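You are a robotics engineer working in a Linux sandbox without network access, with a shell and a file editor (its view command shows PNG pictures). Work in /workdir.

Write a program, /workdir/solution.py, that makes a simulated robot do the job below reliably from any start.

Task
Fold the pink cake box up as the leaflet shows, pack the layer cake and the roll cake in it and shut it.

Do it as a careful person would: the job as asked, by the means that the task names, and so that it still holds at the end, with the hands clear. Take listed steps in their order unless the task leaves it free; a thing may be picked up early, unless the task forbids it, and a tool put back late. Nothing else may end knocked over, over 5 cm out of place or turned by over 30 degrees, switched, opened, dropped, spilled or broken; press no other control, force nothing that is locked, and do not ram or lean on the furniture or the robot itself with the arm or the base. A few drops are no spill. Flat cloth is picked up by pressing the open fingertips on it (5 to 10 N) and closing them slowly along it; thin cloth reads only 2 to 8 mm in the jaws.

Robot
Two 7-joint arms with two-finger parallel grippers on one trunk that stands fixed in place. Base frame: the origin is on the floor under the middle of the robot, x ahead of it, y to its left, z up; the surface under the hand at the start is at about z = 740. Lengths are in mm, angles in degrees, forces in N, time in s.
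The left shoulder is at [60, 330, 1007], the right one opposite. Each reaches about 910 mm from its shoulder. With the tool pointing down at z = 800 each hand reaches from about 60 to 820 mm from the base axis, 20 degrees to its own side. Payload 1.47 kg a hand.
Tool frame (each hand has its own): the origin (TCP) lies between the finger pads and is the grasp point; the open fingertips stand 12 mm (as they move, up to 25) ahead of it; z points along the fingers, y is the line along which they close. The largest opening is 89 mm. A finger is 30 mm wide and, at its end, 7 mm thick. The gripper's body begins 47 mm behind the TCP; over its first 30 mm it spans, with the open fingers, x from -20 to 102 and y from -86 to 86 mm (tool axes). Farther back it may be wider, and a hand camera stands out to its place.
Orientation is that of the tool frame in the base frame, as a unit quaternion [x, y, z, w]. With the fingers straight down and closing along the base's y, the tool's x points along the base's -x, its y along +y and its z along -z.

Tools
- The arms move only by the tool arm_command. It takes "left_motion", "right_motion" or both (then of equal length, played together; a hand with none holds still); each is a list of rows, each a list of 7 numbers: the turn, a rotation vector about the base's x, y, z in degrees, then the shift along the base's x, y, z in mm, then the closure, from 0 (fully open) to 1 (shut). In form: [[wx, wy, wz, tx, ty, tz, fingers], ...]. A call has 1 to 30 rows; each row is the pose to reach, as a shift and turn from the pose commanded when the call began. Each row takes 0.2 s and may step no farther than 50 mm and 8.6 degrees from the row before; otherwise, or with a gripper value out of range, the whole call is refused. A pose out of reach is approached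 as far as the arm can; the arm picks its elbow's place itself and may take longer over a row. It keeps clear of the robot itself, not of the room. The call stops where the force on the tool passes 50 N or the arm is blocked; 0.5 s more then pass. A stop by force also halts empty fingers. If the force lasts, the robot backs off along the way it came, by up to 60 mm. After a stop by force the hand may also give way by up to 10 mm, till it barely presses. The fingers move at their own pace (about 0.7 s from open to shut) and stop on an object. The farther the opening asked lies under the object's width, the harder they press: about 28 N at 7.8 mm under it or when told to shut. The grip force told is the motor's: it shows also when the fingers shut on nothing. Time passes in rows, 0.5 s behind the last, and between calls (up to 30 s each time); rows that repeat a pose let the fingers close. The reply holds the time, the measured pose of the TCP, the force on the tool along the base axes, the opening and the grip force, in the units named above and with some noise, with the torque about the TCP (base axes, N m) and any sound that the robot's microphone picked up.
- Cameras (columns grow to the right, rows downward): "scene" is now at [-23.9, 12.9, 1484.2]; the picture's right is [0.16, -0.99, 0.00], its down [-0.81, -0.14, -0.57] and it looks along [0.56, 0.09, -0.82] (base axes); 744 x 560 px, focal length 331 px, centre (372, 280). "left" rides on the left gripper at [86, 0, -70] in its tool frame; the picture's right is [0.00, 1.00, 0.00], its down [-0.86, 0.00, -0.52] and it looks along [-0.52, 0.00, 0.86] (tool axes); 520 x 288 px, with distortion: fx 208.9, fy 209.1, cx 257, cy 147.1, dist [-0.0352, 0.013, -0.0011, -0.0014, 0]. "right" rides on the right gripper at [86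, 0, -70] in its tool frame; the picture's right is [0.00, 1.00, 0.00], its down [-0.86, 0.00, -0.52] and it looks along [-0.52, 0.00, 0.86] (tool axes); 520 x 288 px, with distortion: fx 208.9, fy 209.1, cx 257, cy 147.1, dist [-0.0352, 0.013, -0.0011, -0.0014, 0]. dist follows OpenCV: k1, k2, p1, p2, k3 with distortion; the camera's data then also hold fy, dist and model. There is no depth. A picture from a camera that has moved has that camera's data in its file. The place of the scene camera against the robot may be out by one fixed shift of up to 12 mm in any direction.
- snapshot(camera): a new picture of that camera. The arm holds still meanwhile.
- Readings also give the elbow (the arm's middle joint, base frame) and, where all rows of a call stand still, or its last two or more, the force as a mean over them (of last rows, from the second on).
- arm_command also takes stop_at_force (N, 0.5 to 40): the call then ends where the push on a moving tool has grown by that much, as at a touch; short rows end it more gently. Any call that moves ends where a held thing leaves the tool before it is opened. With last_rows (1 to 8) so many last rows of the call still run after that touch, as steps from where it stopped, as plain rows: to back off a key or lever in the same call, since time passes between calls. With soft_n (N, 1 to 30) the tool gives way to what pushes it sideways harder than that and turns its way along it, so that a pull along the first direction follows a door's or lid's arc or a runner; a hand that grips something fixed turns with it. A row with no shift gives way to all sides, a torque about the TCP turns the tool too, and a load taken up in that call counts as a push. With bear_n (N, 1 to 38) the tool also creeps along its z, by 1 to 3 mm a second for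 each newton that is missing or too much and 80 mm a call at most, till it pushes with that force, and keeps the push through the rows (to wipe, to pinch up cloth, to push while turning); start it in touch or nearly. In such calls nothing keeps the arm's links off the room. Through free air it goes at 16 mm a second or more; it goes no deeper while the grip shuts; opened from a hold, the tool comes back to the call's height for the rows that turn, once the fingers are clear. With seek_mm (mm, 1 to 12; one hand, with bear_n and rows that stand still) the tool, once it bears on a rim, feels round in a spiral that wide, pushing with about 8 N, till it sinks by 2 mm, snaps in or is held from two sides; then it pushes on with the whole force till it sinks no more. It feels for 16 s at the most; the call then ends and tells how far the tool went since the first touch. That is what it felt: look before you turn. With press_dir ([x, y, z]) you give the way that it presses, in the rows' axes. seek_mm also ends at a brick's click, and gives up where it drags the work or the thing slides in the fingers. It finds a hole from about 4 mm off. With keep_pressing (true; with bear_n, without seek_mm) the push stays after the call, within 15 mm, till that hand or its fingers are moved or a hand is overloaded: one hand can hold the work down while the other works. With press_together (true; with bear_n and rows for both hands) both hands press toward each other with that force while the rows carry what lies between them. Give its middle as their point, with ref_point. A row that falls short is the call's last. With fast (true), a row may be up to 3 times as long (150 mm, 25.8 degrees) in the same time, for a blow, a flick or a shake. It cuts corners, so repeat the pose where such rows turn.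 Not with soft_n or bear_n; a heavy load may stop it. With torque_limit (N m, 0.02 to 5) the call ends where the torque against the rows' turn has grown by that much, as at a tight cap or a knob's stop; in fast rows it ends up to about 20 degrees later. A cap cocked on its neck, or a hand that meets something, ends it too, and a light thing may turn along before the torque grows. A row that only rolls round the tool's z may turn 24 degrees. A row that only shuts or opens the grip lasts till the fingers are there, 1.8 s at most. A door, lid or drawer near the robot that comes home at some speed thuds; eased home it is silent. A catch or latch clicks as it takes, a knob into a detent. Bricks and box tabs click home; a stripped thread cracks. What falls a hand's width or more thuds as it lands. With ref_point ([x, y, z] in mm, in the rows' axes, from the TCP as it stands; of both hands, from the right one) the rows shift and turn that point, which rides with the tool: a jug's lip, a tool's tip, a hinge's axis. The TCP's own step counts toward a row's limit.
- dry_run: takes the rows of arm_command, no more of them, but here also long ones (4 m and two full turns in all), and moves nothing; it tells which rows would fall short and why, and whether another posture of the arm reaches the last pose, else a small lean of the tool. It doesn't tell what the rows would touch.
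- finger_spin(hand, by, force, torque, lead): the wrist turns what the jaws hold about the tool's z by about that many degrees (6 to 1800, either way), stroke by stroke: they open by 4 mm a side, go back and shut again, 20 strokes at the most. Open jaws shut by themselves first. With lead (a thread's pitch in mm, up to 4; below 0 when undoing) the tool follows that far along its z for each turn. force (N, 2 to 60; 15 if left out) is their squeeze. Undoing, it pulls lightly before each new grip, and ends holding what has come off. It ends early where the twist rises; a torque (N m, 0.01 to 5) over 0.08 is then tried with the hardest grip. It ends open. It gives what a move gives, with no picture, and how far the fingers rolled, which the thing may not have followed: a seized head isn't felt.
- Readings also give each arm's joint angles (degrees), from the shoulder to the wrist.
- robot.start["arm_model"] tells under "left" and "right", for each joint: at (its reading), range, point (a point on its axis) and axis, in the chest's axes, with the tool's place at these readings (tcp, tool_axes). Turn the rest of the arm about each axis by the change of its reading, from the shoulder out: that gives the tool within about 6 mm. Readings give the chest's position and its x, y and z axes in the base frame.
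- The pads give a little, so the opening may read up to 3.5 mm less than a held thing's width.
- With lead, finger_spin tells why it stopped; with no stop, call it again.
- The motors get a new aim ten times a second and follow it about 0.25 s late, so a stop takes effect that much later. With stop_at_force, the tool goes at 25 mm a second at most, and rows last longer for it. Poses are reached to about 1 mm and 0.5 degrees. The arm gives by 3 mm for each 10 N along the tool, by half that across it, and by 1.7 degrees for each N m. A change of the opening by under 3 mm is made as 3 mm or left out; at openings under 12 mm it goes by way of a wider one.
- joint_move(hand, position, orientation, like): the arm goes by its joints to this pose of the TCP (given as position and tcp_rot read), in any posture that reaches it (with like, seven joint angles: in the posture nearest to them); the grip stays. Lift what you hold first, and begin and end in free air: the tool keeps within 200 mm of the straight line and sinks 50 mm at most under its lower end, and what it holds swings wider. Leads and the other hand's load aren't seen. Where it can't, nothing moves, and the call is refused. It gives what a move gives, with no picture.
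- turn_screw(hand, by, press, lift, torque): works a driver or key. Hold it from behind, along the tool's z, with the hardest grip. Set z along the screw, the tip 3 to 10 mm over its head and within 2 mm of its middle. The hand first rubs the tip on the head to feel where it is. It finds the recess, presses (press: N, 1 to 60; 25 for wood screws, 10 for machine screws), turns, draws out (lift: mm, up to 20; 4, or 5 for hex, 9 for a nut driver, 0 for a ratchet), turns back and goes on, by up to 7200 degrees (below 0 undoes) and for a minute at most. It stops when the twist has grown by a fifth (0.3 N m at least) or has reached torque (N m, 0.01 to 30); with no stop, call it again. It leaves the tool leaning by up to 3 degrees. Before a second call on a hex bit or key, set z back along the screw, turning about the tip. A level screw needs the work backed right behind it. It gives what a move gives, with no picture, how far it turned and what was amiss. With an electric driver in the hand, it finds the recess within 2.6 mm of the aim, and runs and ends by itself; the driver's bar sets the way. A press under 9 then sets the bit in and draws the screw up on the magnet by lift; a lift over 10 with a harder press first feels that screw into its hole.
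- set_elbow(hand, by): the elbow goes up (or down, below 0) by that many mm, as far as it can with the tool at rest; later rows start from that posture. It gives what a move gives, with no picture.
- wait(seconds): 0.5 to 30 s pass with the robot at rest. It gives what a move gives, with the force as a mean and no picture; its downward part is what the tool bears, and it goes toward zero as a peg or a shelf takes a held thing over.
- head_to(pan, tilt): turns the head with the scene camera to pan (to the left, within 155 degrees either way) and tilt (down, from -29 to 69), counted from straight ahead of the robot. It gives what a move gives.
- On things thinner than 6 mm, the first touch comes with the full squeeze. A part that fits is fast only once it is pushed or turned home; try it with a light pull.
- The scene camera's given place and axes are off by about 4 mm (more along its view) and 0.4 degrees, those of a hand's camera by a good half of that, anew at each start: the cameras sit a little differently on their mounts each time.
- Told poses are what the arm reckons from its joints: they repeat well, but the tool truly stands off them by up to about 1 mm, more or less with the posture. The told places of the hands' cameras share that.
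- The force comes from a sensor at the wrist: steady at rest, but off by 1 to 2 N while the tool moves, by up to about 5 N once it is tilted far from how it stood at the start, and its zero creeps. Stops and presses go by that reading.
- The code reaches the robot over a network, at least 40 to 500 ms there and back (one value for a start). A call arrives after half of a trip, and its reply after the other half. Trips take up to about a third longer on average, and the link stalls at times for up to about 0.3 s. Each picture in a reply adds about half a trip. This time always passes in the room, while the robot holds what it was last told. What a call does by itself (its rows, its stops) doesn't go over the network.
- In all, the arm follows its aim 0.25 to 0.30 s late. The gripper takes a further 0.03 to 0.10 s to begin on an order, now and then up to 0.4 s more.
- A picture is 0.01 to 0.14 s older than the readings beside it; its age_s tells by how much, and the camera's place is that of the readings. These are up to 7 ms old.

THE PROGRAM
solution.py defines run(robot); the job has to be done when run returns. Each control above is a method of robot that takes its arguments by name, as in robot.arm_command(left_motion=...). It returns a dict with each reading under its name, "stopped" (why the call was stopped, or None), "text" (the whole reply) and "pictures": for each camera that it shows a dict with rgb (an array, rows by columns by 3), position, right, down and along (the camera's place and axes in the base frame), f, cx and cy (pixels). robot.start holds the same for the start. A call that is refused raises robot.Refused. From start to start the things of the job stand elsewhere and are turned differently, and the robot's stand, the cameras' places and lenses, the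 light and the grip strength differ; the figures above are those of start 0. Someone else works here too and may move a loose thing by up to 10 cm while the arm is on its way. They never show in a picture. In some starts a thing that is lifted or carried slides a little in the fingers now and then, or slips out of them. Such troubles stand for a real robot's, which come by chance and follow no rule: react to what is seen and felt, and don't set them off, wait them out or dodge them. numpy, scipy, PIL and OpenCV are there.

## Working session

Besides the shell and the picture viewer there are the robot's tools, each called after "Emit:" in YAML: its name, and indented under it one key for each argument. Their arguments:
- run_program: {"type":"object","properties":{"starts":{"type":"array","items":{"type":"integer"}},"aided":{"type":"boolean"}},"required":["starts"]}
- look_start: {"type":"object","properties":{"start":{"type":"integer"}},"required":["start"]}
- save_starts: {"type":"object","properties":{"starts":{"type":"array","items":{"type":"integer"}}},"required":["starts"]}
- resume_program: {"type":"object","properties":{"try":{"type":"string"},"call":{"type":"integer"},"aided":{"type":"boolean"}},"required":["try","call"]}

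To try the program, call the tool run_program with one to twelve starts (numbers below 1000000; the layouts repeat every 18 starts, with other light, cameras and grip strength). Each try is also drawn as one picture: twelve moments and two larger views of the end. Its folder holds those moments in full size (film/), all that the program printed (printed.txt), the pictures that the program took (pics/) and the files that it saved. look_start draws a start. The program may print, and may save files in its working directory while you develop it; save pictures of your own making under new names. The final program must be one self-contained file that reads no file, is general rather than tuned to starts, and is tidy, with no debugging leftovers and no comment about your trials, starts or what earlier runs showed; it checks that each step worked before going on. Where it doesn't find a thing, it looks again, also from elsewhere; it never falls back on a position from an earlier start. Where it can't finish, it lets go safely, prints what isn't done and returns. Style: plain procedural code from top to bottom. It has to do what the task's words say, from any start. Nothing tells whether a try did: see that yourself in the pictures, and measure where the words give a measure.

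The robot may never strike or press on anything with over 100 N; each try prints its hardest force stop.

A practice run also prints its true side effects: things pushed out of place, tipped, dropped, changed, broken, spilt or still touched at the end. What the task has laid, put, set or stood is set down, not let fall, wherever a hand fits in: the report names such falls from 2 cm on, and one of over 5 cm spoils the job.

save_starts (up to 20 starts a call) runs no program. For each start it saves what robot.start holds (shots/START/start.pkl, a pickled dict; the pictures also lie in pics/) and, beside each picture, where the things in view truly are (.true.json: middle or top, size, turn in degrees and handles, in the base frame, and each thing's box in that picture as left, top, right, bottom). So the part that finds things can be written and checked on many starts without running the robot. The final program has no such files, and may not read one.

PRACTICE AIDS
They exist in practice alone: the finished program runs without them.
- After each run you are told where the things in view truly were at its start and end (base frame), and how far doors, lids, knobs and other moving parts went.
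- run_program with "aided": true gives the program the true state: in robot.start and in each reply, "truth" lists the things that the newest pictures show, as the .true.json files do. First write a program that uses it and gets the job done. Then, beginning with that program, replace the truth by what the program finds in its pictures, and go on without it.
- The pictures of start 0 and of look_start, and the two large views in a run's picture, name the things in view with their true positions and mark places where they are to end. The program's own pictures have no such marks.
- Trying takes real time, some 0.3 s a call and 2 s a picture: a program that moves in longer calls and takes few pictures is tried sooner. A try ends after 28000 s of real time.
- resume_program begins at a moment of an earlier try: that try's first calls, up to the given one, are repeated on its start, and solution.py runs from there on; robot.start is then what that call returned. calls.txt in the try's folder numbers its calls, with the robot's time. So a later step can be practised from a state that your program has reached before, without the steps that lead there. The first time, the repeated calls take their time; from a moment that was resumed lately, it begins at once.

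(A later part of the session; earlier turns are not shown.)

```bash
cd /workdir; cat build.sh; wc -l src/*; cat src/e_steps.py
```

```text
#!/bin/bash
cd /workdir/src; cat a_geom.py b_arm.py c_eyes.py d_find.py e_steps.py f_run.py > ../solution.py
if [ -n "$1" ]; then cat dev.py >> ../solution.py; echo "USE_TRUTH = $1" >> ../solution.py; fi
if [ -n "$2" ]; then cat ../$2 >> ../solution.py; fi
cd ..; python3 -c "exec(open('solution.py').read())"
   92 src/a_geom.py
  205 src/b_arm.py
  106 src/c_eyes.py
  165 src/d_find.py
  140 src/dev.py
  469 src/e_steps.py
  134 src/f_run.py
 1311 total


# ---------------------------------------------------------------- laying the blank out

def push_board(s, name, direction, distance):
    """Pushes a board along one of its axes with two fingertips."""
    board = state['boards'][name]
    half = np.abs(direction @ turn(board[3])[:, :2]) @ BOARD_SIZE / 2
    yaw = s * ((s * np.degrees(np.arctan2(direction[1], direction[0])) + 135) % 180 - 135)
    start = vec(*board[:2], 5) - direction * (half + 28)
    poses = [start + (0, 0, 110), start, start + direction * (12.5 + distance), start + direction * distance,
             start + direction * distance + (0, 0, 110)]
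    goals = [waypoint(tip, down(yaw), 55, (0, 0, 0)) for tip in poses]
    play({s: goals[:1]})
    play({s: goals[1:]}, mm=10)


def uncover(name):
    """Pushes a board that lies on the blank off it, the shortest way, while the other hand holds the blank."""
    board, outline = state['boards'][name], placed(BLANK, state['pose'])
    s = 1 if board[1] > state['pose'][1] else -1
    directions = [turn(board[3] + quarter)[:, 0] for quarter in (0, 90, 180, 270)]
    distance, direction = next((d, way) for d in range(4, 400, 4) for way in directions
                               if gap(outline, board + np.r_[way * d, 0], BOARD_SIZE) > 8)
    path(-s, [((0, -s * 20, 60), down(), 0)])
    press(-s, 0, -s * 20, down(), 0, 6)
    push_board(s, name, direction, distance)
    state['pushes'].append((s, name, direction, distance))
    shift(-s, vec(0, 0, 80))
    state['boards'][name] = find_cake(name)


def overhang(v):
    """How far the front wall juts over the table's edge, all across a finger at v."""
    return state['edge'] - placed(vec((-121.5, v - 8), (-121.5, v + 8)), state['pose'])[:, 0].max()


def lifting_place():
    """The v at which the front wall juts out best for a finger to get under it."""
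    return min((-70, -55, -40, -25, 25, 40, 55, 70), key=lambda v: abs(overhang(v) - 24) + 0.05 * abs(abs(v) - 50))


def drag():
    """Strokes the blank toward the table's edge with light fingertips, of whose way it follows about half."""
    pose, way = state['pose'], np.clip(max(overhang(50), overhang(-50)) - 24, -70, 40)
    move = max((vec(way, aside, 0) for aside in range(-40, 41, 4)),
               key=lambda move: sum(min(room(pose + share * move), 10) for share in (0.2, 0.5, 1.2)) - 0.05 * abs(move[1]))
    path(-1, [((70, 0, 60), down(), 89)])
    press(-1, 70, 0, down(), 89, 1.5)
    position, R, _ = state[-1]
    play({-1: [(position + 2 * move, R, 89)]}, mm=12)
    shift(-1, vec(0, 0, 50))


# ---------------------------------------------------------------- front and back

def raise_front():
    """Folds the overhanging front wall from below, far past upright because it springs back."""
    v = lifting_place()
    wrist_y = placed(vec(-270, v), state['pose'])[1]
    s, R = 1 if wrist_y < 0 else -1, down(0, 35, np.interp(wrist_y, (-190, -70, 70, 190), (-25, 0, 0, 25)))

    def under(angle, reach, depth=0):
        c, n = cos_sin(angle)
        return vec(-63.6 - reach * c, v, reach * n) + depth * R[:, 2] - 15.5 * R[:, 0], R
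    path(-s, [((45, 0.6 * v, 60), lean(0, 10, -s * 10))])
    press(-s, 45, 0.6 * v, lean(0, 10, -s * 10), 0, 9)
    swing(s, waypoint((-150, v, 100), R))
    path(s, [under(0, 65, -30), under(0, 65, 18), under(0, 60, 18)], mm=20)
    path(s, [under(t, 59, 18) for t in range(5, 51, 5)] + [under(t, 43) for t in np.linspace(58, 148, 16)])
    call('wait', seconds=20)
    path(s, [under(110, 46), under(75, 50), ((-100, v, 80), R), ((-110, s * 110, 130), down())])
    shift(-s, vec(0, 0, 100))


def front_pose(s, h, opening=0, u=-63.6):
    return vec(u, s * 35, h), down(-s * 90), opening


def pinch_front(s):
    path(s, [front_pose(s, 110, 49, -73), front_pose(s, 30, 49, -73)])
    path(s, [front_pose(s, 30, 27, -66), front_pose(s, 31)], hold=3)
    holds(s, 1, 3.5, 'the front wall')


def holds(s, least, most, what):
    if not least < reading(s, 'gripper_width') < most:
        raise RuntimeError('the %s hand does not hold %s' % (HAND[s], what))


def carry(s, pose):
    state['pose'] = pose
    path(s, [front_pose(s, 31.5)], mm=25, deg=5, hold=1, loaded=True)
    holds(s, 1, 3.5, 'the front wall')


def release_front(s):
    path(s, [front_pose(s, 30.5), front_pose(s, 31, 44, -66)], hold=2)
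    path(s, [front_pose(s, 110, 44, -68)])


def move_box(pose):
    pinch_front(-1)
    carry(-1, pose)
    release_front(-1)


def behind_lid(s, angle, v=71):
    """Shut fingers reaching in from the side, under the tuck flap as lid and back wall turn up together."""
    c, n = cos_sin(angle)
    gap_under = 20 * abs(c) + 10 * n
    tip = vec(63.6 + 208 * c + gap_under * n, s * v, 208 * n - gap_under * c - np.interp(angle, (60, 100), (11, 0)))
    return tip, down(-s * np.interp(angle, (30, 70, 110, 150), (100, 90, 90, 110)), 50)


def lift_lid(pose):
    """Tips the blank over the table's edge, so that the other hand gets under the lid and can bend it up."""
    def tipped(angle, opening=0, back=0):
        tip, R, _ = front_pose(-1, 31)
        return rot((0, -1, 0), angle) @ (tip - R[:, 2] * back), rot((0, -1, 0), angle) @ R, opening
    pinch_front(-1)
    carry(-1, pose)
    tip, R = vec(274, 58, 25), down(-102, 68)
    swing(1, waypoint(tip + (0, 60, 110), R))
    path(-1, [tipped(t) for t in (4, 8, 12, 15, 18)], hold=1, loaded=True)
    holds(-1, 1, 3.5, 'the front wall')
    path(1, [(tip + (10, 60, 50), R), (tip + (9, 45, 8), R), (tip, R)], mm=20)
    path(-1, [tipped(t) for t in (15, 13, 11.5)], hold=1)
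    path(-1, [tipped(11.5, 36)], hold=2)
    path(-1, [tipped(11.5, 36, 60), ((10, -10, 85), lean(90, -20)), ((30, -10, 25), lean(90, -20))])
    path(-1, [((30, -10, -3), lean(90, -20))], mm=6)
    path(1, [behind_lid(1, t) for t in (*range(25, 97, 5), 85, 70, 55, 40, 28)]
         + [behind_lid(1, 28, 125), behind_lid(1, 50, 200)])
    shift(-1, vec(0, 0, 110))


def hold_side(s):
    """Presses a flat side wall onto the table with open fingers."""
    R = lean(s * 90, 0, s * 14)
    path(s, [((0, s * 205, 90), R, 89)])
    press(s, 0, s * 188, R, 89, 4.5)


def raise_back():
    hold_side(-1)
    path(1, [behind_lid(1, 50, 200), behind_lid(1, 20, 130), behind_lid(1, 20)])
    path(1, [behind_lid(1, t) for t in range(25, 151, 5)])
    call('wait', seconds=25)
    path(1, [behind_lid(1, t) for t in (135, 120, 105, 90, 75, 62)] + [behind_lid(1, 62, 200)])
    shift(-1, vec(0, 0, 110))


def against(name, folds, u, v, R, half=(15.5, 10)):
    """Shut fingertips that touch the outside of a panel at this point of it."""
    point, axes = on_panel(name, folds, u, v)
    return point - axes[:, 2] * (1 + np.abs(axes[:, 2] @ R[:, :2]) @ half), R


def fold_ears(s):
    """Folds the ears of both walls right over, so that they spring back to a little inside the side's line."""
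    def ear(wall, angle):
        name = '%s %s ear' % (HAND[s], wall)
        if wall == 'back':
            R, leaning, u = lean(s * 20, np.interp(angle, (0, 90), (-15, -30)), s * 52), (78, 86, 80, 70), 87.6
        else:
            R, leaning, u = lean(-s * 60, 0, s * 10), (78, 88, 84, 74), -87.6
        return against(name, {wall: np.interp(angle, (0, 30, 90, 160), leaning), name: angle}, u, s * 133.4, R)
    hold_side(-s)
    for wall, ways_in, ways_out in (('back', ((20, 70, 80), (20, 40, 28), (20, 0, 0)), ((-35, 0, 10), (-60, 20, 55))),
                                    ('front', ((-20, 0, 75), (-20, 0, 0)), ((25, 0, 10), (25, 0, 60)))):
        tip, R = ear(wall, 0)
        path(s, [(tip + vec(*way) * (1, s, 1), R) for way in ways_in] + [ear(wall, t) for t in range(0, 171, 10)])
        call('wait', seconds=2)
        tip, R = ear(wall, 170)
        path(s, [(tip + vec(*way) * (1, s, 1), R) for way in ways_out])
    path(s, [((-60, s * 170, 110), R)])
    shift(-s, vec(0, 0, 110))


# ---------------------------------------------------------------- the side walls

def beside(s, corner, slant, opening=0):
    """Jaws across side s, slanting outward; corner is the (v, h) of the outer fingertip's pad."""
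    c, n = cos_sin(slant)
    R = rot((-s, 0, 0), slant) @ lean(0, -np.interp(slant, (40, 65), (13, 0)))
    return vec(-32, s * (corner[0] - opening / 2 * c), corner[1] + opening / 2 * n), R, opening


def tipped_up(v, h, tilt):
    """Where a point gets to when the box is tipped about its far bottom edge."""
    c, n = cos_sin(tilt)
    return vec(-95.8 + (v + 95.8) * c - h * n, (v + 95.8) * n + h * c)


def under_side(s, v, h, tilt):
    return beside(s, tipped_up(v, h, tilt) + 7 * vec(*cos_sin(70)) * (1, -1), 70)


def rolling(s, angle):
    """One finger stays outside the wall while the other takes the inner wall over its top.

    It pushes close to the two creases at first, so that the outer one of them gives way before the inner one.
    """
    reach = np.interp(angle, (50, 90, 115, 140, 155), (22, 17, 17, 36, 48))
    c, n = cos_sin(angle)
    inner = vec(np.interp(angle, (0, 90, 180), (96.8, 93, 90)) - reach * n, np.interp(angle, (0, 90, 180), (59, 60, 59)) + reach * c)
    outer = vec(97.5, min(46, inner[1]))
    across = inner - outer
    return beside(s, outer, np.degrees(np.arctan2(across[1], -across[0])), np.linalg.norm(across))


def roll_inner_wall(s):
    """Rolls the raised wall's inner half over the ears and seats its tabs. True if it then stands firm."""
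    path(s, [beside(s, (98, 46), 80, opening) for opening in (0, 17, 34, 34)])
    path(s, [rolling(s, t) for t in range(15, 146, 5)])
    call('wait', seconds=10)
    path(s, [rolling(s, t) for t in (150, 155, 160)])
    path(s, [beside(s, (93.5, 13), 0)], hold=4)
    path(s, [beside(s, (98, 14), 0, 10)], hold=5)
    # A lighter grip that slides down the wall takes the tabs into their slots.
    path(s, [beside(s, (101.5, 26), 0, 16)], hold=2)
    path(s, [beside(s, (94.5, 26), 0, 2)], hold=4)
    path(s, [beside(s, (94.5, 11), 0, 2)], mm=1.5)
    path(s, [beside(s, (98, 12), 0, 10)], hold=4)
    path(s, [beside(s, (105, 16), 0, 24)], hold=3)
    path(s, [beside(s, (105, 72), 0, 24), beside(s, (93, 72), 0)], hold=2)
    unloaded = reading(s, 'force')[2]
    path(s, [beside(s, (93, 64), 0), beside(s, (93, 57.5), 0)], mm=4, hold=8)
    firm = reading(s, 'force')[2] > unloaded + 5
    path(s, [beside(s, (93, 110), 0), beside(s, (200, 130), 0)])
    return firm


def fold_side(s):
    """Raises a side wall and rolls it over the ears.

    The other hand holds the far side, by its ears or by its finished wall, and tips the box
    so that the fingers get under the flat wall.
    """
    walled, side = -s in state['walled'], HAND[s]

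    def clamp(h, opening=0, tilt=0, v=93.4):
        v, h = tipped_up(-v, h + (22.2 if walled else 2.2), tilt)
        return vec(4, s * v, h), rot((s, 0, 0), tilt) @ lean(s * 180, -8), opening

    def outside(angle, reach, tilt=0):
        c, n = cos_sin(angle)
        return under_side(s, 95.8 + reach * c + n, 1 + reach * n - c, tilt)
    tip, R, opening = clamp(4, 36, v=94)
    way_in = [(tip + (-70, -s * 20, 120), down(s * 90), opening)] + [
        (tip + offset, R, opening) for offset in ((-40, 0, 100), (-8, 0, 60), (0, 0, 4))]
    aside = ((0, s * 230, 165), down(-s * 45, 30))
    path(-s, way_in)
    if not walled:
        path(-s, [(tip - (0, 0, 4), R, opening)], mm=3)
        path(s, [aside, behind_lid(s, 58, 200)] + [behind_lid(s, t) for t in (58, 65, 75, 83, 87)])
    path(-s, [clamp(1.5, 26), clamp(2.5, 16), clamp(3)], hold=3)
    holds(-s, *((5, 8) if walled else (1, 3.5)), 'the far side')
    if not walled:
        path(s, [behind_lid(s, 80), behind_lid(s, 70), behind_lid(s, 70, 200), aside])

    path(s, [beside(s, (250, 120), 50), under_side(s, 240, -18, 12)])
    path(-s, [clamp(3.5, 0, 12)], mm=10, deg=3, hold=1, loaded=True)
    path(s, [under_side(s, v, h, 12) for v, h in ((203, -14), (200, 0), (192, 24), (176, 42), (155, 48))], mm=15)
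    stages = ((45, 62, 9), (55, 52, 5), (65, 48, 2), (72, 47, 0), (80, 47, 0), (90, 47, 0))
    play({-s: [waypoint(*clamp(3.5 if tilt else 2.5, 0, tilt)) for _, _, tilt in stages],
          s: [waypoint(*outside(*stage)) for stage in stages]}, mm=6, deg=2)
    state['folds'].update({side + ' outer': 50, side + ' top': 40, side + ' inner': 55})
    for again in (False, True, True):
        if again:
            path(s, [beside(s, (200, 90), 50)] + [outside(t, 47) for t in (25, 45, 60, 72, 80, 90)], mm=15)
        if roll_inner_wall(s):
            state['walled'].add(s)
            break
    path(-s, [clamp(8, 40, v=94)], hold=2)
    path(-s, way_in[2::-1])


# ---------------------------------------------------------------- the lid's flaps

def fold_tuck():
    """Creases the tuck flap only a little past square: its spring is what keeps the lid shut."""
    def grip(angle, opening=0, out=0):
        point, axes = on_panel('tuck', {'back': 90, 'tuck': angle}, 272.7, -66)
        z = unit(vec(0, 1, 0) - 0.2 * axes[:, 0])
        x = unit(z * (axes[:, 0] @ z) - axes[:, 0])
        return point - z * out, np.column_stack([x, np.cross(z, x), z]), opening
    pinch_front(1)
    path(-1, [((20, -220, 220), lean(0, 0, -70), 44), grip(0, 44, 130), grip(0, 44, 60), grip(0, 44)])
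    path(-1, [grip(0)], hold=3)
    holds(-1, 1, 3.5, 'the tuck flap')
    path(-1, [grip(t) for t in (*range(5, 101, 5), *range(95, 59, -5))])
    path(-1, [grip(60, 36)], hold=2)
    path(-1, [grip(60, 36, 110), ((40, -220, 190), lean(0, 0, -60))])
    release_front(1)


def fold_wing(s):
    """Folds a wing of the lid right over, so that it springs back to square."""
    name = HAND[s] + ' wing'

    def wing(angle):
        folds = {'back': np.interp(angle, (60, 160), (90, 86.5)), 'lid': np.interp(angle, (0, 20, 90, 160), (0, 8, 0, -6)), name: angle}
        R = lean(s * 20, np.interp(angle, (0, 90), (0, -30)), s * 52)
        return against(name, folds, 163, s * np.interp(angle, (90, 125), (119.5, 126)), R)
    pinch_front(-s)
    tip, R = wing(0)
    path(s, [(tip + (20, s * 80, 40), R), (tip + (20, 0, 0), R)] + [wing(t) for t in np.linspace(0, 164, 18)])
    call('wait', seconds=10)
    tip, R = wing(164)
    path(s, [(tip + (-35, 0, 0), R), (tip + (-65, s * 15, 5), R), ((-30, s * 200, 140), R)])
    release_front(-s)


# ---------------------------------------------------------------- the cakes

SQUEEZE = {'layer cake': 9.4, 'roll cake': 4.4}
GRIP_NEEDED = {'layer cake': 2.5, 'roll cake': 1.0}
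TIPS_ABOVE_FOOT = {'layer cake': 6, 'roll cake': 11}


def squeeze(s, name):
    """Grips the cake between the open fingers, no harder than it needs; a slack grip is taken anew."""
    position, R, _ = state[s]
    for closer in (0, 0, 0, 1, 1, 2, 3, 5, 7):
        play({s: [(position, R, 47)]}, hold=2)
        play({s: [(position, R, CAKE_SIZE[1] - SQUEEZE[name] - closer)]}, hold=6)
        force = grip_force(s)
        if force > GRIP_NEEDED[name]:
            if force < 0.3 * (CAKE_SIZE[1] - reading(s, 'gripper_width')):
                print('The %s has given in the grip and may keep a dent.' % name)
            return
    raise RuntimeError('the fingers do not feel the ' + name)


def grasp(s, name, place):
    """Comes down on a cake, looking again on the way, and grips it."""
    def over(height, opening):
        return waypoint((*place[:2], height), down(s * ((s * place[3] + 135) % 180 - 135)), opening, (0, 0, 0))
    height = 135
    for _ in range(6):
        play({s: [over(height, 70)]}, hold=2)
        seen = cake_in(photograph(HAND[s]), name, place, (130, 130), 3)
        if seen is None:
            raise RuntimeError('the hand camera does not show the ' + name)
        steady, place = np.linalg.norm(seen[:2] - place[:2]) < 7, seen
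        if steady and height == 66:
            break
        height = 66 if steady or height == 135 else 135
    else:
        raise RuntimeError('the %s does not stay in place' % name)
    play({s: [over(56, 64)]})
    play({s: [over(20, 64), over(3, 64)]}, mm=6, stop_at_force=2.5)
    if tips_height(s) > BOARD_HEIGHT + 12:
        raise RuntimeError('the fingers came down on top of the ' + name)
    foot = BOARD_HEIGHT if tips_height(s) > 6 else 0
    play({s: [over(foot + TIPS_ABOVE_FOOT[name], 47)]})
    squeeze(s, name)


def held_cake(s, name, view):
    """How far the held cake lies off the fingers' middle along the tool's x, and how far it looks turned."""
    position, R = measured(s)
    guess = vec(*position[:2], TABLE + tips_height(s) - TIPS_ABOVE_FOOT[name], np.degrees(np.arctan2(R[1, 0], R[0, 0])))
    seen = cake_in(view, name, guess, (40, 40))
    return (0, 0) if seen is None else ((seen[:3] - position) @ R[:, 0], (seen[3] - guess[3] + 90) % 180 - 90)


def stow(s, name, u):
    """Lifts the cake round the lid's wing, allows for any sliding in the fingers, lowers it and lets go."""
    R, floor = down(-s * 90), 2.5 + TIPS_ABOVE_FOOT[name]

    def carry_by(*stops, **options):
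        return path(s, [((u, v, floor + up), R, state[s][2]) for u, v, up in stops], loaded=True, **options)
    first_offset = held_cake(s, name, photograph(HAND[s]))[0]
    shift(s, vec(0, 0, 30), mm=10, loaded=True)
    u_now, v_now = in_box_frame(measured(s)[0])
    carry_by((u_now, s * max(abs(v_now), 215), 40), (-60, s * 215, 40), mm=25, deg=7, hold=1)
    view = photograph('scene')
    pose, _, filled = box_in(view, {})
    if filled < BOX_SEEN:
        raise RuntimeError('the box is not to be seen')
    state['pose'], v = pose, s * (held_cake(s, name, photograph(HAND[s]))[0] - first_offset)
    # The roll's light grip may let it pivot; seen from the head it then looks turned.
    droops = name == 'roll cake' and abs(held_cake(s, name, view)[1]) > 7
    if droops or abs(v) > 30 or not holds_cake(s):
        raise RuntimeError('the %s has slipped in the fingers' % name)
    carry_by((-66, s * 200, 82), (-66, v, 82), (-26, v, 80), (-22, v, 64), mm=22, hold=1)
    carry_by((u - 2, v, 40), (u, v, 20), (u, v, 0), mm=15, stop_at_force=5)
    if tips_height(s) > floor + 10:
        raise RuntimeError('something is in the way of the ' + name)
    shift(s, vec(0, 0, 0), 44, hold=3)
    path(s, [((u, v, 46), R, 44)], mm=12)
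    path(s, [((-24, v, 70), R, 44), ((-66, v, 100), R), ((-66, s * 150, 130), R)])


def pack(name, u):
    """Sets a cake down across the box, or else beside it."""
    place = find_cake(name)
    s = 1 if place[1] > state['pose'][1] else -1
    grasp(s, name, place)
    opening = state[s][2]
    try:
        stow(s, name, u)
    except RuntimeError:
        if holds_cake(s):
            u_now, v_now = in_box_frame(measured(s)[0])
            way_out = ((u_now - 6, v_now), (-66, v_now), (-66, s * 215)) if abs(v_now) < 200 else ()
            path(s, [((*stop, 96), down(-s * 90), opening) for stop in way_out], mm=22, loaded=True)
            shift(s, vec(0, 0, TIPS_ABOVE_FOOT[name] - tips_height(s)), opening, mm=10, stop_at_force=5)
        raise


def push_cake_back(name):
    """Pushes a cake to the back of the box, where the lid leaves the hand no room to set it down.

    The left fingers feel their way down past the front wall, and the right hand bears on a side wall while they push.
    """
    v, R = in_box_frame(state['packed'][name])[1], down(90)
    path(1, [((-66, 150, 120), R), ((-66, v, 100), R), ((-42, v, 70), R), ((-42, v, 52), R)], mm=25)
    if all(path(1, [((u, v, 47), R), ((u, v, 27), R)], stop_at_force=4) for u in range(-50, -37, 3)):
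        raise RuntimeError('there is no room for the fingers before the ' + name)
    path(-1, [beside(-1, (200, 130), 50), beside(-1, (85, 76), 62)])
    if not path(-1, [beside(-1, (85, 52), 62)], stop_at_force=3):
        raise RuntimeError('the side wall was not felt')
    shift(-1, vec(0, 0, -3.5))
    path(1, [((-34, v, 27), R), ((14, v, 24), lean(90, -14)), ((4, v, 27), lean(90, -14))], mm=8)
    path(1, [((-24, v, 70), R), ((-66, v, 100), R), ((-66, 150, 130), R)])
    path(-1, [beside(-1, (90, 80), 62), beside(-1, (200, 130), 50)])


# ---------------------------------------------------------------- shutting

def tuck_in(s):
    """One hand swings the tuck flap in past the front wall while the other rolls the lid down."""
    R = lean(-s * 90, -55)

    def on_tuck(lid, tuck, reach=36):
        return against('tuck', {'back': 90, 'lid': lid, 'tuck': tuck}, 245.7 + reach, 0, R, (15.5, 7))

    def on_lid(lid, back=0):
        """The fingers stand behind the hinge and stop the box from sliding; their knuckle holds the lid."""
        c, n = cos_sin(lid - 32)
        return vec(64.6 + back + 18 * n + 11 * c, 0, 59.5 - 18 * c + 11 * n), lean(s * 90, 32 - lid)
    swing(s, waypoint((-140, 0, 230), R))
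    path(s, [((-140, 0, 70), R), ((-110, 0, 40), R), ((-73, 0, 32), R)], mm=30)
    path(-s, [((130, -s * 190, 110), down(s * 90)), ((130, -s * 120, 50), down(s * 90)), on_lid(32, 54)])
    path(-s, [on_lid(t) for t in (32, 40, 46, 51)], mm=8, deg=3)
    path(s, [((-135, 0, 60), R), ((-135, 0, 160), R), on_tuck(55, 0)])
    path(s, [on_tuck(55, t) for t in range(20, 115, 4)], mm=4)
    stages = ((60, 114), (64, 114), (68, 112, 30), (72, 104, 22), (76, 60, 22))
    play({-s: [waypoint(*on_lid(stage[0])) for stage in stages], s: [waypoint(*on_tuck(*stage)) for stage in stages]}, mm=3, deg=1.5)
    path(s, [((-135, 0, 60), R)])
    path(-s, [on_lid(84)], deg=2)
    shift(-s, vec(0, 0, 50))
    path(-s, [((60, -s * 60, 170), down(s * 90))])
    path(s, [((-140, 0, 230), R)])
    swing(s, park_pose(s))


def shut_lid():
    """Tucks the flap in unless it is in, then holds the lid home for a while so that its crease sets."""
    s = 1 if state['pose'][1] < 0 else -1
    if not folded('lid', 66):
        tuck_in(s)
    path(-s, [((-45, 0, 150), down(s * 90)), ((-45, 0, 85), down(s * 90))])
    path(-s, [((-45, 0, 56), down(s * 90))], mm=3, stop_at_force=10)
    call('wait', seconds=10)
    shift(-s, vec(0, 0, 110))
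```

```bash
cd /workdir; cat src/f_run.py; cat tmp/off.py; cat src/dev.py
```

```text
# ---------------------------------------------------------------- the job

def attempt(what, step, arguments, done, expected=(), tries=3):
    """Does a step, looks at the box and does the step again until done() holds."""
    state['task'] = what
    for _ in range(tries):
        try:
            step(*arguments)
            park(*HAND)
        except (RuntimeError, state['robot'].Refused) as trouble:
            print('Trouble while trying to %s: %s' % (what, trouble))
            retreat()
        look(expected)
        if done():
            return
    raise RuntimeError('it did not work in %d tries' % tries)


def folded(name, least, most=180):
    return least <= state['folds'].get(name, 0) <= most


def near(pose, mm, degrees):
    return bool(np.all(np.abs(state['pose'] - pose) <= (*np.broadcast_to(mm, 2), degrees)))


def juts_out():
    return 17 < overhang(lifting_place()) < max(32, state['edge'] - 215)


def ears_folded(s):
    """Seen from the robot the front ear lies before other card, so the hand's camera checks that it doesn't stick out."""
    front, back = HAND[s] + ' front ear', HAND[s] + ' back ear'
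    state['folds'][front] = 0
    sticks_out = box_in(photograph(HAND[s]), {front: 92}, 16, 0)[1][front] < 42
    state['folds'][front] = 0 if sticks_out else 92
    return not sticks_out and folded(back, 70, 125)


def lay_out():
    """Finds everything, frees the blank and drags it until its front wall overhangs the table."""
    call('head_to', pan=0, tilt=57)
    stand_aside()
    look(span=280, swing_by=90)
    attempt('measure the blank', survey, (), lambda: 'edge' in state)
    state['boards'] = {name: find_cake(name) for name in CAKE_HEIGHT}
    for name in CAKE_HEIGHT:
        def clear():
            return gap(placed(BLANK, state['pose']), state['boards'][name], BOARD_SIZE) > -4
        if not clear():
            attempt('push the board off the blank', uncover, (name,), clear)
    if not juts_out():
        attempt('drag the blank to the edge', drag, (), juts_out, tries=10)


def fold_box():
    attempt('raise the front wall', raise_front, (), lambda: folded('front', 60, 110), {'front': 83})
    pose = roomy_pose([state['edge'] + 2], 0, 90, hands=area(232, 365, 0, 262))
    attempt('lift the lid', lift_lid, (pose,), lambda: folded('back', 22), {'back': 34, 'lid': 0})
    pose = roomy_pose(np.maximum(state['edge'] + 72, np.arange(360, 421, 10)), 0, 12, area(-65, 65, -216, 216),
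                      np.vstack([area(-124, 120, -312, 312), area(-92, 72, -396, 396), area(232, 300, 50, 200)]))
    attempt('move the box off the edge', move_box, (pose,), lambda: near(pose, 20, 5), {'back': 34})
    attempt('raise the back wall', raise_back, (), lambda: folded('back', 72, 100), {'back': 81, 'lid': 0})
    for s, side in HAND.items():
        ears = {side + ' front ear': 92, side + ' back ear': 90}
        attempt('fold the %s ears' % side, fold_ears, (s,), lambda: ears_folded(s),
                {**ears, 'back': 75, 'front': 68})
    attempt('straighten the front wall', move_box, (pose,), lambda: near(pose, 20, 5), {'front': 87, 'back': 75})
    for s, side in HAND.items():
        wall = {side + ' outer': 90, side + ' top': 90, side + ' inner': 90, side + ' front ear': 90, side + ' back ear': 90}
        attempt('fold the %s wall' % side, fold_side, (s,),
                lambda: s in state['walled'] and folded(side + ' outer', 80), {**wall, 'back': 89})
    pose = roomy_pose([max(state['edge'] + 115, 450)], 0, 60, area(-65, 80, -140, 140), area(-130, 120, -200, 200))
    attempt('move the box back', move_box, (pose,), lambda: near(pose, 20, 5), {'back': 89})
    attempt('fold the tuck flap', fold_tuck, (), lambda: folded('tuck', 30), {'tuck': 49, 'back': 87, 'lid': 0})
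    for s, side in HAND.items():
        attempt('fold the %s wing' % side, fold_wing, (s,), lambda: folded(side + ' wing', 87),
                {side + ' wing': 90, 'back': 84, 'lid': -2})


def packed(name, least_u, most_u):
    """Whether the cake lies across the box, with its middle within these bounds."""
    x, y, yaw = state['pose']
    seen = cake_in(photograph('scene'), name, vec(x, y, TABLE + 2, yaw + 90), (64, 40))
    if seen is None:
        return False
    state['packed'][name] = seen
    u, v = in_box_frame(seen)
    return least_u < u < most_u and abs(v) < 26 and abs((seen[3] - yaw) % 180 - 90) < 20


def lid_shut():
    """Seen from above a lid that stands ajar looks shut, so a hand's camera checks from the side."""
    path(1, [((-22, 230, 50), lean(0, 0, 55))], hold=2)
    view = photograph('left')
    view['card'] += 0.25  # The near wall lies in the hand's shade.
    park(1)

    def folds(lid):
        return {**state['folds'], 'lid': lid, 'tuck': np.interp(lid, (62, 72), (55, 90))}
    fits = [fit(view, 'card', lambda numbers: box_faces(numbers[:3], folds(numbers[3])), (*state['pose'], lid),
                (4, 4, 1, 6), vec(2, 2, 2, 0.5)) for lid in (90, 75, 50, 20)]
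    numbers, _, filled = max(fits, key=lambda found: found[1])
    state['folds'] = folds(numbers[3])
    look()
    return filled > BOX_SEEN and folded('lid', 85)


def pack_and_shut():
    for s, name, direction, distance in state['pushes'][::-1]:
        if distance > 25:
            attempt('push the board back', push_board, (s, name, -direction, distance), lambda: True)
    attempt('pack the layer cake', pack, ('layer cake', -10), lambda: packed('layer cake', -45, 52), tries=5)
    attempt('push the layer cake back', push_cake_back, ('layer cake',), lambda: packed('layer cake', 34, 52))
    attempt('pack the roll cake', pack, ('roll cake', -19), lambda: packed('roll cake', -45, 5), tries=5)
    attempt('shut the lid', shut_lid, (), lid_shut, {'lid': 85, 'tuck': 90, 'back': 90}, tries=5)


def run(robot):
    state.clear()
    state.update(robot=robot, reading=robot.start, task='find the things', pose=vec(480, 0, 0), folds={},
                 correction=np.zeros(4), pushes=[], walled=set(), woods={}, packed={})
    for s in HAND:
        state[s] = (*measured(s), 89)
    try:
        lay_out()
        fold_box()
        pack_and_shut()
        print('The box is folded, packed and shut.')
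    except (RuntimeError, robot.Refused) as trouble:
        print('Not done: could not %s (%s); the steps after it are left undone.' % (state['task'], trouble))
        retreat()
import pickle,json,glob,sys,time
exec(open('/workdir/solution.py').read().split('# ---- practice')[0])
np.set_printoptions(precision=1, suppress=True, linewidth=200)
def load_run(run):
    L=pickle.load(open(f'/workdir/runs/{run}/log.pkl','rb'))
    files=[f for f in sorted(glob.glob(f'/workdir/runs/{run}/pics/*.png')) if '/000_' not in f]
    for l,f in zip(L,files): l['file']=f
    return L
def picture(l):
    p=json.load(open(l['file'][:-4]+'.json')); p['rgb']=cv2.imread(l['file'])[...,::-1].copy(); return p
class Fake:
    Refused=KeyError
    def __init__(s,l): s.l=l
    def snapshot(s,camera): return dict(pictures={camera:picture(s.l)})
def restore(l):
    state.clear(); state.update(pickle.loads(pickle.dumps(l['state']))); state['robot']=Fake(l); state.setdefault('woods',{})


# ---- practice overlay
import json, pickle, builtins, time
np.set_printoptions(precision=1, suppress=True, linewidth=200)
LOG = []
def print(*a, **k):
    text = ' '.join(map(str, a))
    open('dev.txt', 'a').write(text + '\n')
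    if LOUD or text.startswith(('Trouble', 'Not', 'The', 'FAIL', 'done')): builtins.print(text[:170])
LOUD = False
NAMES = {'front wall': 'front', 'back wall': 'back', 'lid': 'lid', 'tuck flap': 'tuck'}
for _s in ('left', 'right'):
    NAMES.update({_s + ' ' + a: _s + ' ' + b for a, b in (('front ear', 'front ear'), ('back ear', 'back ear'), ('lid wing', 'wing'), ('outer wall', 'outer'), ('wall top', 'top'), ('inner wall', 'inner'))})
TRUE = {'folds': {}}
def short(k): return ''.join(w[0] for w in k.split()).upper() if ' ' in k else k
_call = call
TIGHT = {}
def call(control, **a):
    r = _call(control, **a)
    for s, h in HAND.items():
        q = vec(*r[h + '_joint angles']); m = np.minimum(q - JOINT_RANGE[0], JOINT_RANGE[1] - q)
        if m.min() < TIGHT.get(s, (99,))[0]: TIGHT[s] = (m.min(), int(m.argmin()) + 1, q.round().astype(int).tolist())
    if r.get('stopped') and 'as much as' not in r['stopped']: print('   [stop]', state['task'], r['stopped'][:110])
    if 'short' in r['text']: print('   [short]', state['task'], control, [re.findall(r'[^\n]*short[^\n]*', r['text'])[0][:230]], [np.round(r[h + '_position']).tolist() for h in HAND.values() if h + '_motion' in a])
    return r
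class Spy:
    def __init__(self, robot): self.robot = robot
    def __getattr__(self, k): return getattr(self.robot, k)
    def snapshot(self, **a):
        r = self.robot.snapshot(**a)
        t = r.get('truth') or []
        t = t.get('things', t) if isinstance(t, dict) else t
        T = {x['name'].replace('pink cake box ', ''): x for x in t}
        TRUE['folds'] = {NAMES[k]: v['now'] for k, v in T.items() if k in NAMES}
        if 'pink cake box' in T:
            b = T['pink cake box']; TRUE['pose'] = vec(*b['centre'][:2], (b['yaw'] + 270) % 360 - 180); TRUE['tilt'] = b['tilt']
        for k in CAKE_HEIGHT:
            if k in T: TRUE[k] = vec(*T[k]['centre'][:2], T[k]['foot_top_z'][0], T[k]['yaw'])
        LOG.append(pickle.loads(pickle.dumps(dict(task=state['task'], camera=a['camera'], true=TRUE, time=state['reading']['time_s'], state={k: v for k, v in state.items() if k not in ('robot', 'reading')}))))
        pickle.dump(LOG, open('log.pkl', 'wb'))
        return r
_run = run
def run(robot): _run(Spy(robot))
_look = look
def look(expected=(), **k):
    _look(expected, **k)
    LOG[-1]['expected'] = dict(expected); LOG[-1]['after'] = dict(pose=state['pose'].copy(), folds=dict(state['folds'])); pickle.dump(LOG, open('log.pkl', 'wb'))
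    if 'pose' in TRUE:
        print('%4d' % state['reading']['time_s'], state['task'][:18], TRUE['pose'], 'err', state['pose'] - TRUE['pose'], ' '.join('%s=%.0f/%.0f' % (short(n), TRUE['folds'].get(n, np.nan), state['folds'][n]) for n in dict(expected)))
        if USE_TRUTH and 'edge' in state: state['pose'] = TRUE['pose'].copy(); state['folds'].update({**dict(expected), **TRUE['folds']})
    else: print('%4d' % state['reading']['time_s'], state['task'][:18], state['pose'], ' '.join('%s=%.0f' % (short(n), state['folds'][n]) for n in dict(expected)))
_survey = survey
def survey():
    _survey(); print('     survey', state['pose'] - TRUE.get('pose', 0), 'edge %.1f' % state['edge'], 'corr', state['correction'])
_cake_in = cake_in
def cake_in(view, name, *a):
    p = _cake_in(view, name, *a)
    if name in TRUE:
        e = None if p is None else p - TRUE[name]
        if e is not None: e[3] = (e[3] + 90) % 180 - 90
        print('     ', LOG[-1]['camera'], name[:5], TRUE[name], 'err', e)
    return p
_ears = ears_folded
def ears_folded(s):
    ok = _ears(s); print('      front ear by hand %.0f' % state['folds'][HAND[s] + ' front ear']); return ok

_gf = grip_force
def grip_force(s):
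    f = _gf(s); print('        F %.1f at %.1f/%.1f' % (f, reading(s, 'gripper_width'), state[s][2])); return f
_grasp = grasp
def grasp(s, name, place):
    f = reading(s, 'gripper_force'); _grasp(s, name, place); print('      grip %.1f at %.1f/%.1f tips %.1f (shut %.0f)' % (reading(s, 'gripper_force'), reading(s, 'gripper_width'), state[s][2], tips_height(s), f))

def resume(robot, run_name, time_s, openings=(0, 0)):
    L = pickle.load(open('/workdir/runs/%s/log.pkl' % run_name, 'rb'))
    l = [l for l in L if l['time'] <= time_s + 0.5][-1]
    state.clear(); state.update(l['state']); state.update(robot=Spy(robot), reading=robot.start)
    for s, o in zip(HAND, openings): state[s] = (*measured(s), o)
def trace(pictures=()):
    global call
    inner = call
    def call(control, **a):
        r = inner(control, **a); out = '%5.1f %s' % (r['time_s'], control[:3])
        for s, h in HAND.items():
            p, R = measured(s); B = turn(state['pose'][2]); w = r[h + '_gripper_width']
            tip = (p + R[:, 2] * tip_ahead(w) - (*state['pose'][:2], TABLE)) @ B
            if h + '_motion' in a or control != 'arm_command':
                e = ''
                if h + '_motion' in a:
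                    m = a[h + '_motion'][-1]; e = 'e%s r%.1f' % ((p - state[s][0] - m[3:6]).round(1), np.degrees(np.linalg.norm(rotation_between(Rotation.from_rotvec(np.radians(m[:3])).as_matrix() @ state[s][1], R))))
                out += ' | %s %s w%.1f %s q%s' % (h[0], tip.round(), w, e, np.round(r[h + '_joint angles']).astype(int).tolist())
            out += ' F%s%s' % (h[0], np.round(r[h + '_force']).astype(int).tolist())
        t = r.get('truth') or []; t = t.get('things', t) if isinstance(t, dict) else t
        print(out, ' '.join('%s=%.0f' % (short(NAMES[x['name'][14:]]), x['now']) for x in t if x['name'][14:] in NAMES and NAMES[x['name'][14:]] in pictures))
        return r
def angles(names=None):
    t = state['reading'].get('truth') or []; t = t.get('things', t) if isinstance(t, dict) else t
    d = {NAMES[x['name'][14:]]: x['now'] for x in t if x['name'][14:] in NAMES}
    b = [x for x in t if x['name'] == 'pink cake box']
    return ' '.join('%s=%.1f' % (short(k), d[k]) for k in sorted(d) if names is None or k in names) + (' box%s t%s' % (b[0]['centre'], b[0]['tilt']) if b else '')
def step(s, pose, names=None, **k):
    path(s, [pose], **k); p, R = measured(s)
    print(np.round(pose[0][1:]), 'o%.0f/%.1f' % (pose[2] if len(pose) > 2 else 0, reading(s, 'gripper_width')), 'e', (p - state[s][0])[1:], 'F', np.round(reading(s, 'force')), angles(names))

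def say(w, s=1, names=None):
    print('      ', w, 'w %.1f' % reading(s, 'gripper_width'), np.round(reading(s, 'force')), angles(names or [HAND[s] + k for k in (' top', ' inner', ' back ear', ' front ear', ' outer')] + ['front']))
_ls = lid_shut
def lid_shut():
    ok = _ls(); t = LOG[-2]['true']['folds']; print('   side view: lid %.1f' % state['folds']['lid'], ok, 'true', t.get('lid'), t.get('tuck'), t.get('front')); return ok

_resync = resync
def resync(s):
    import sys
    if sys._getframe(1).f_code.co_name == 'park': print('          drift', HAND[s], measured(s)[0] - state[s][0])
    _resync(s)
_park = park
def park(*sides):
    _park(*sides)
    for s in sides:
        q = vec(*reading(s, 'joint angles')); d = q - posture(s, *measured(s)); t = TIGHT.pop(s, (99,))
        if np.abs(d).max() > 30 or t[0] < 12: print('          post', HAND[s], q.round().astype(int).tolist(), 'off %.0f' % np.abs(d).max(), 'tight %.0f j%d %s' % t if t[0] < 12 else '')
_roll = roll_inner_wall
def roll_inner_wall(s):
    ok = _roll(s); print('      firm', ok, angles([HAND[s] + k for k in (' top', ' inner', ' outer')])); return ok
_tuck_in = tuck_in
def tuck_in(s):
    global play
    inner = play
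    def play(paths, **k):
        r = inner(paths, **k)
        if k.get('mm') in (3, 4): print('      tuck', np.round(reading(s, 'force')), angles(['lid', 'tuck', 'front']))
        return r
    try: _tuck_in(s)
    finally: play = inner
_dev_run = run
def run(robot):
    _dev_run(robot)
    print('done', *('%s %s' % (n[:5], np.r_[(TRUE[n][:2] - TRUE['pose'][:2]) @ turn(TRUE['pose'][2])[:2, :2], (TRUE[n][3] - TRUE['pose'][2]) % 180 - 90]) for n in CAKE_HEIGHT if n in TRUE))
    stand_aside(); call('head_to', pan=150, tilt=-20); photograph('scene'); photograph('left'); photograph('right')
```

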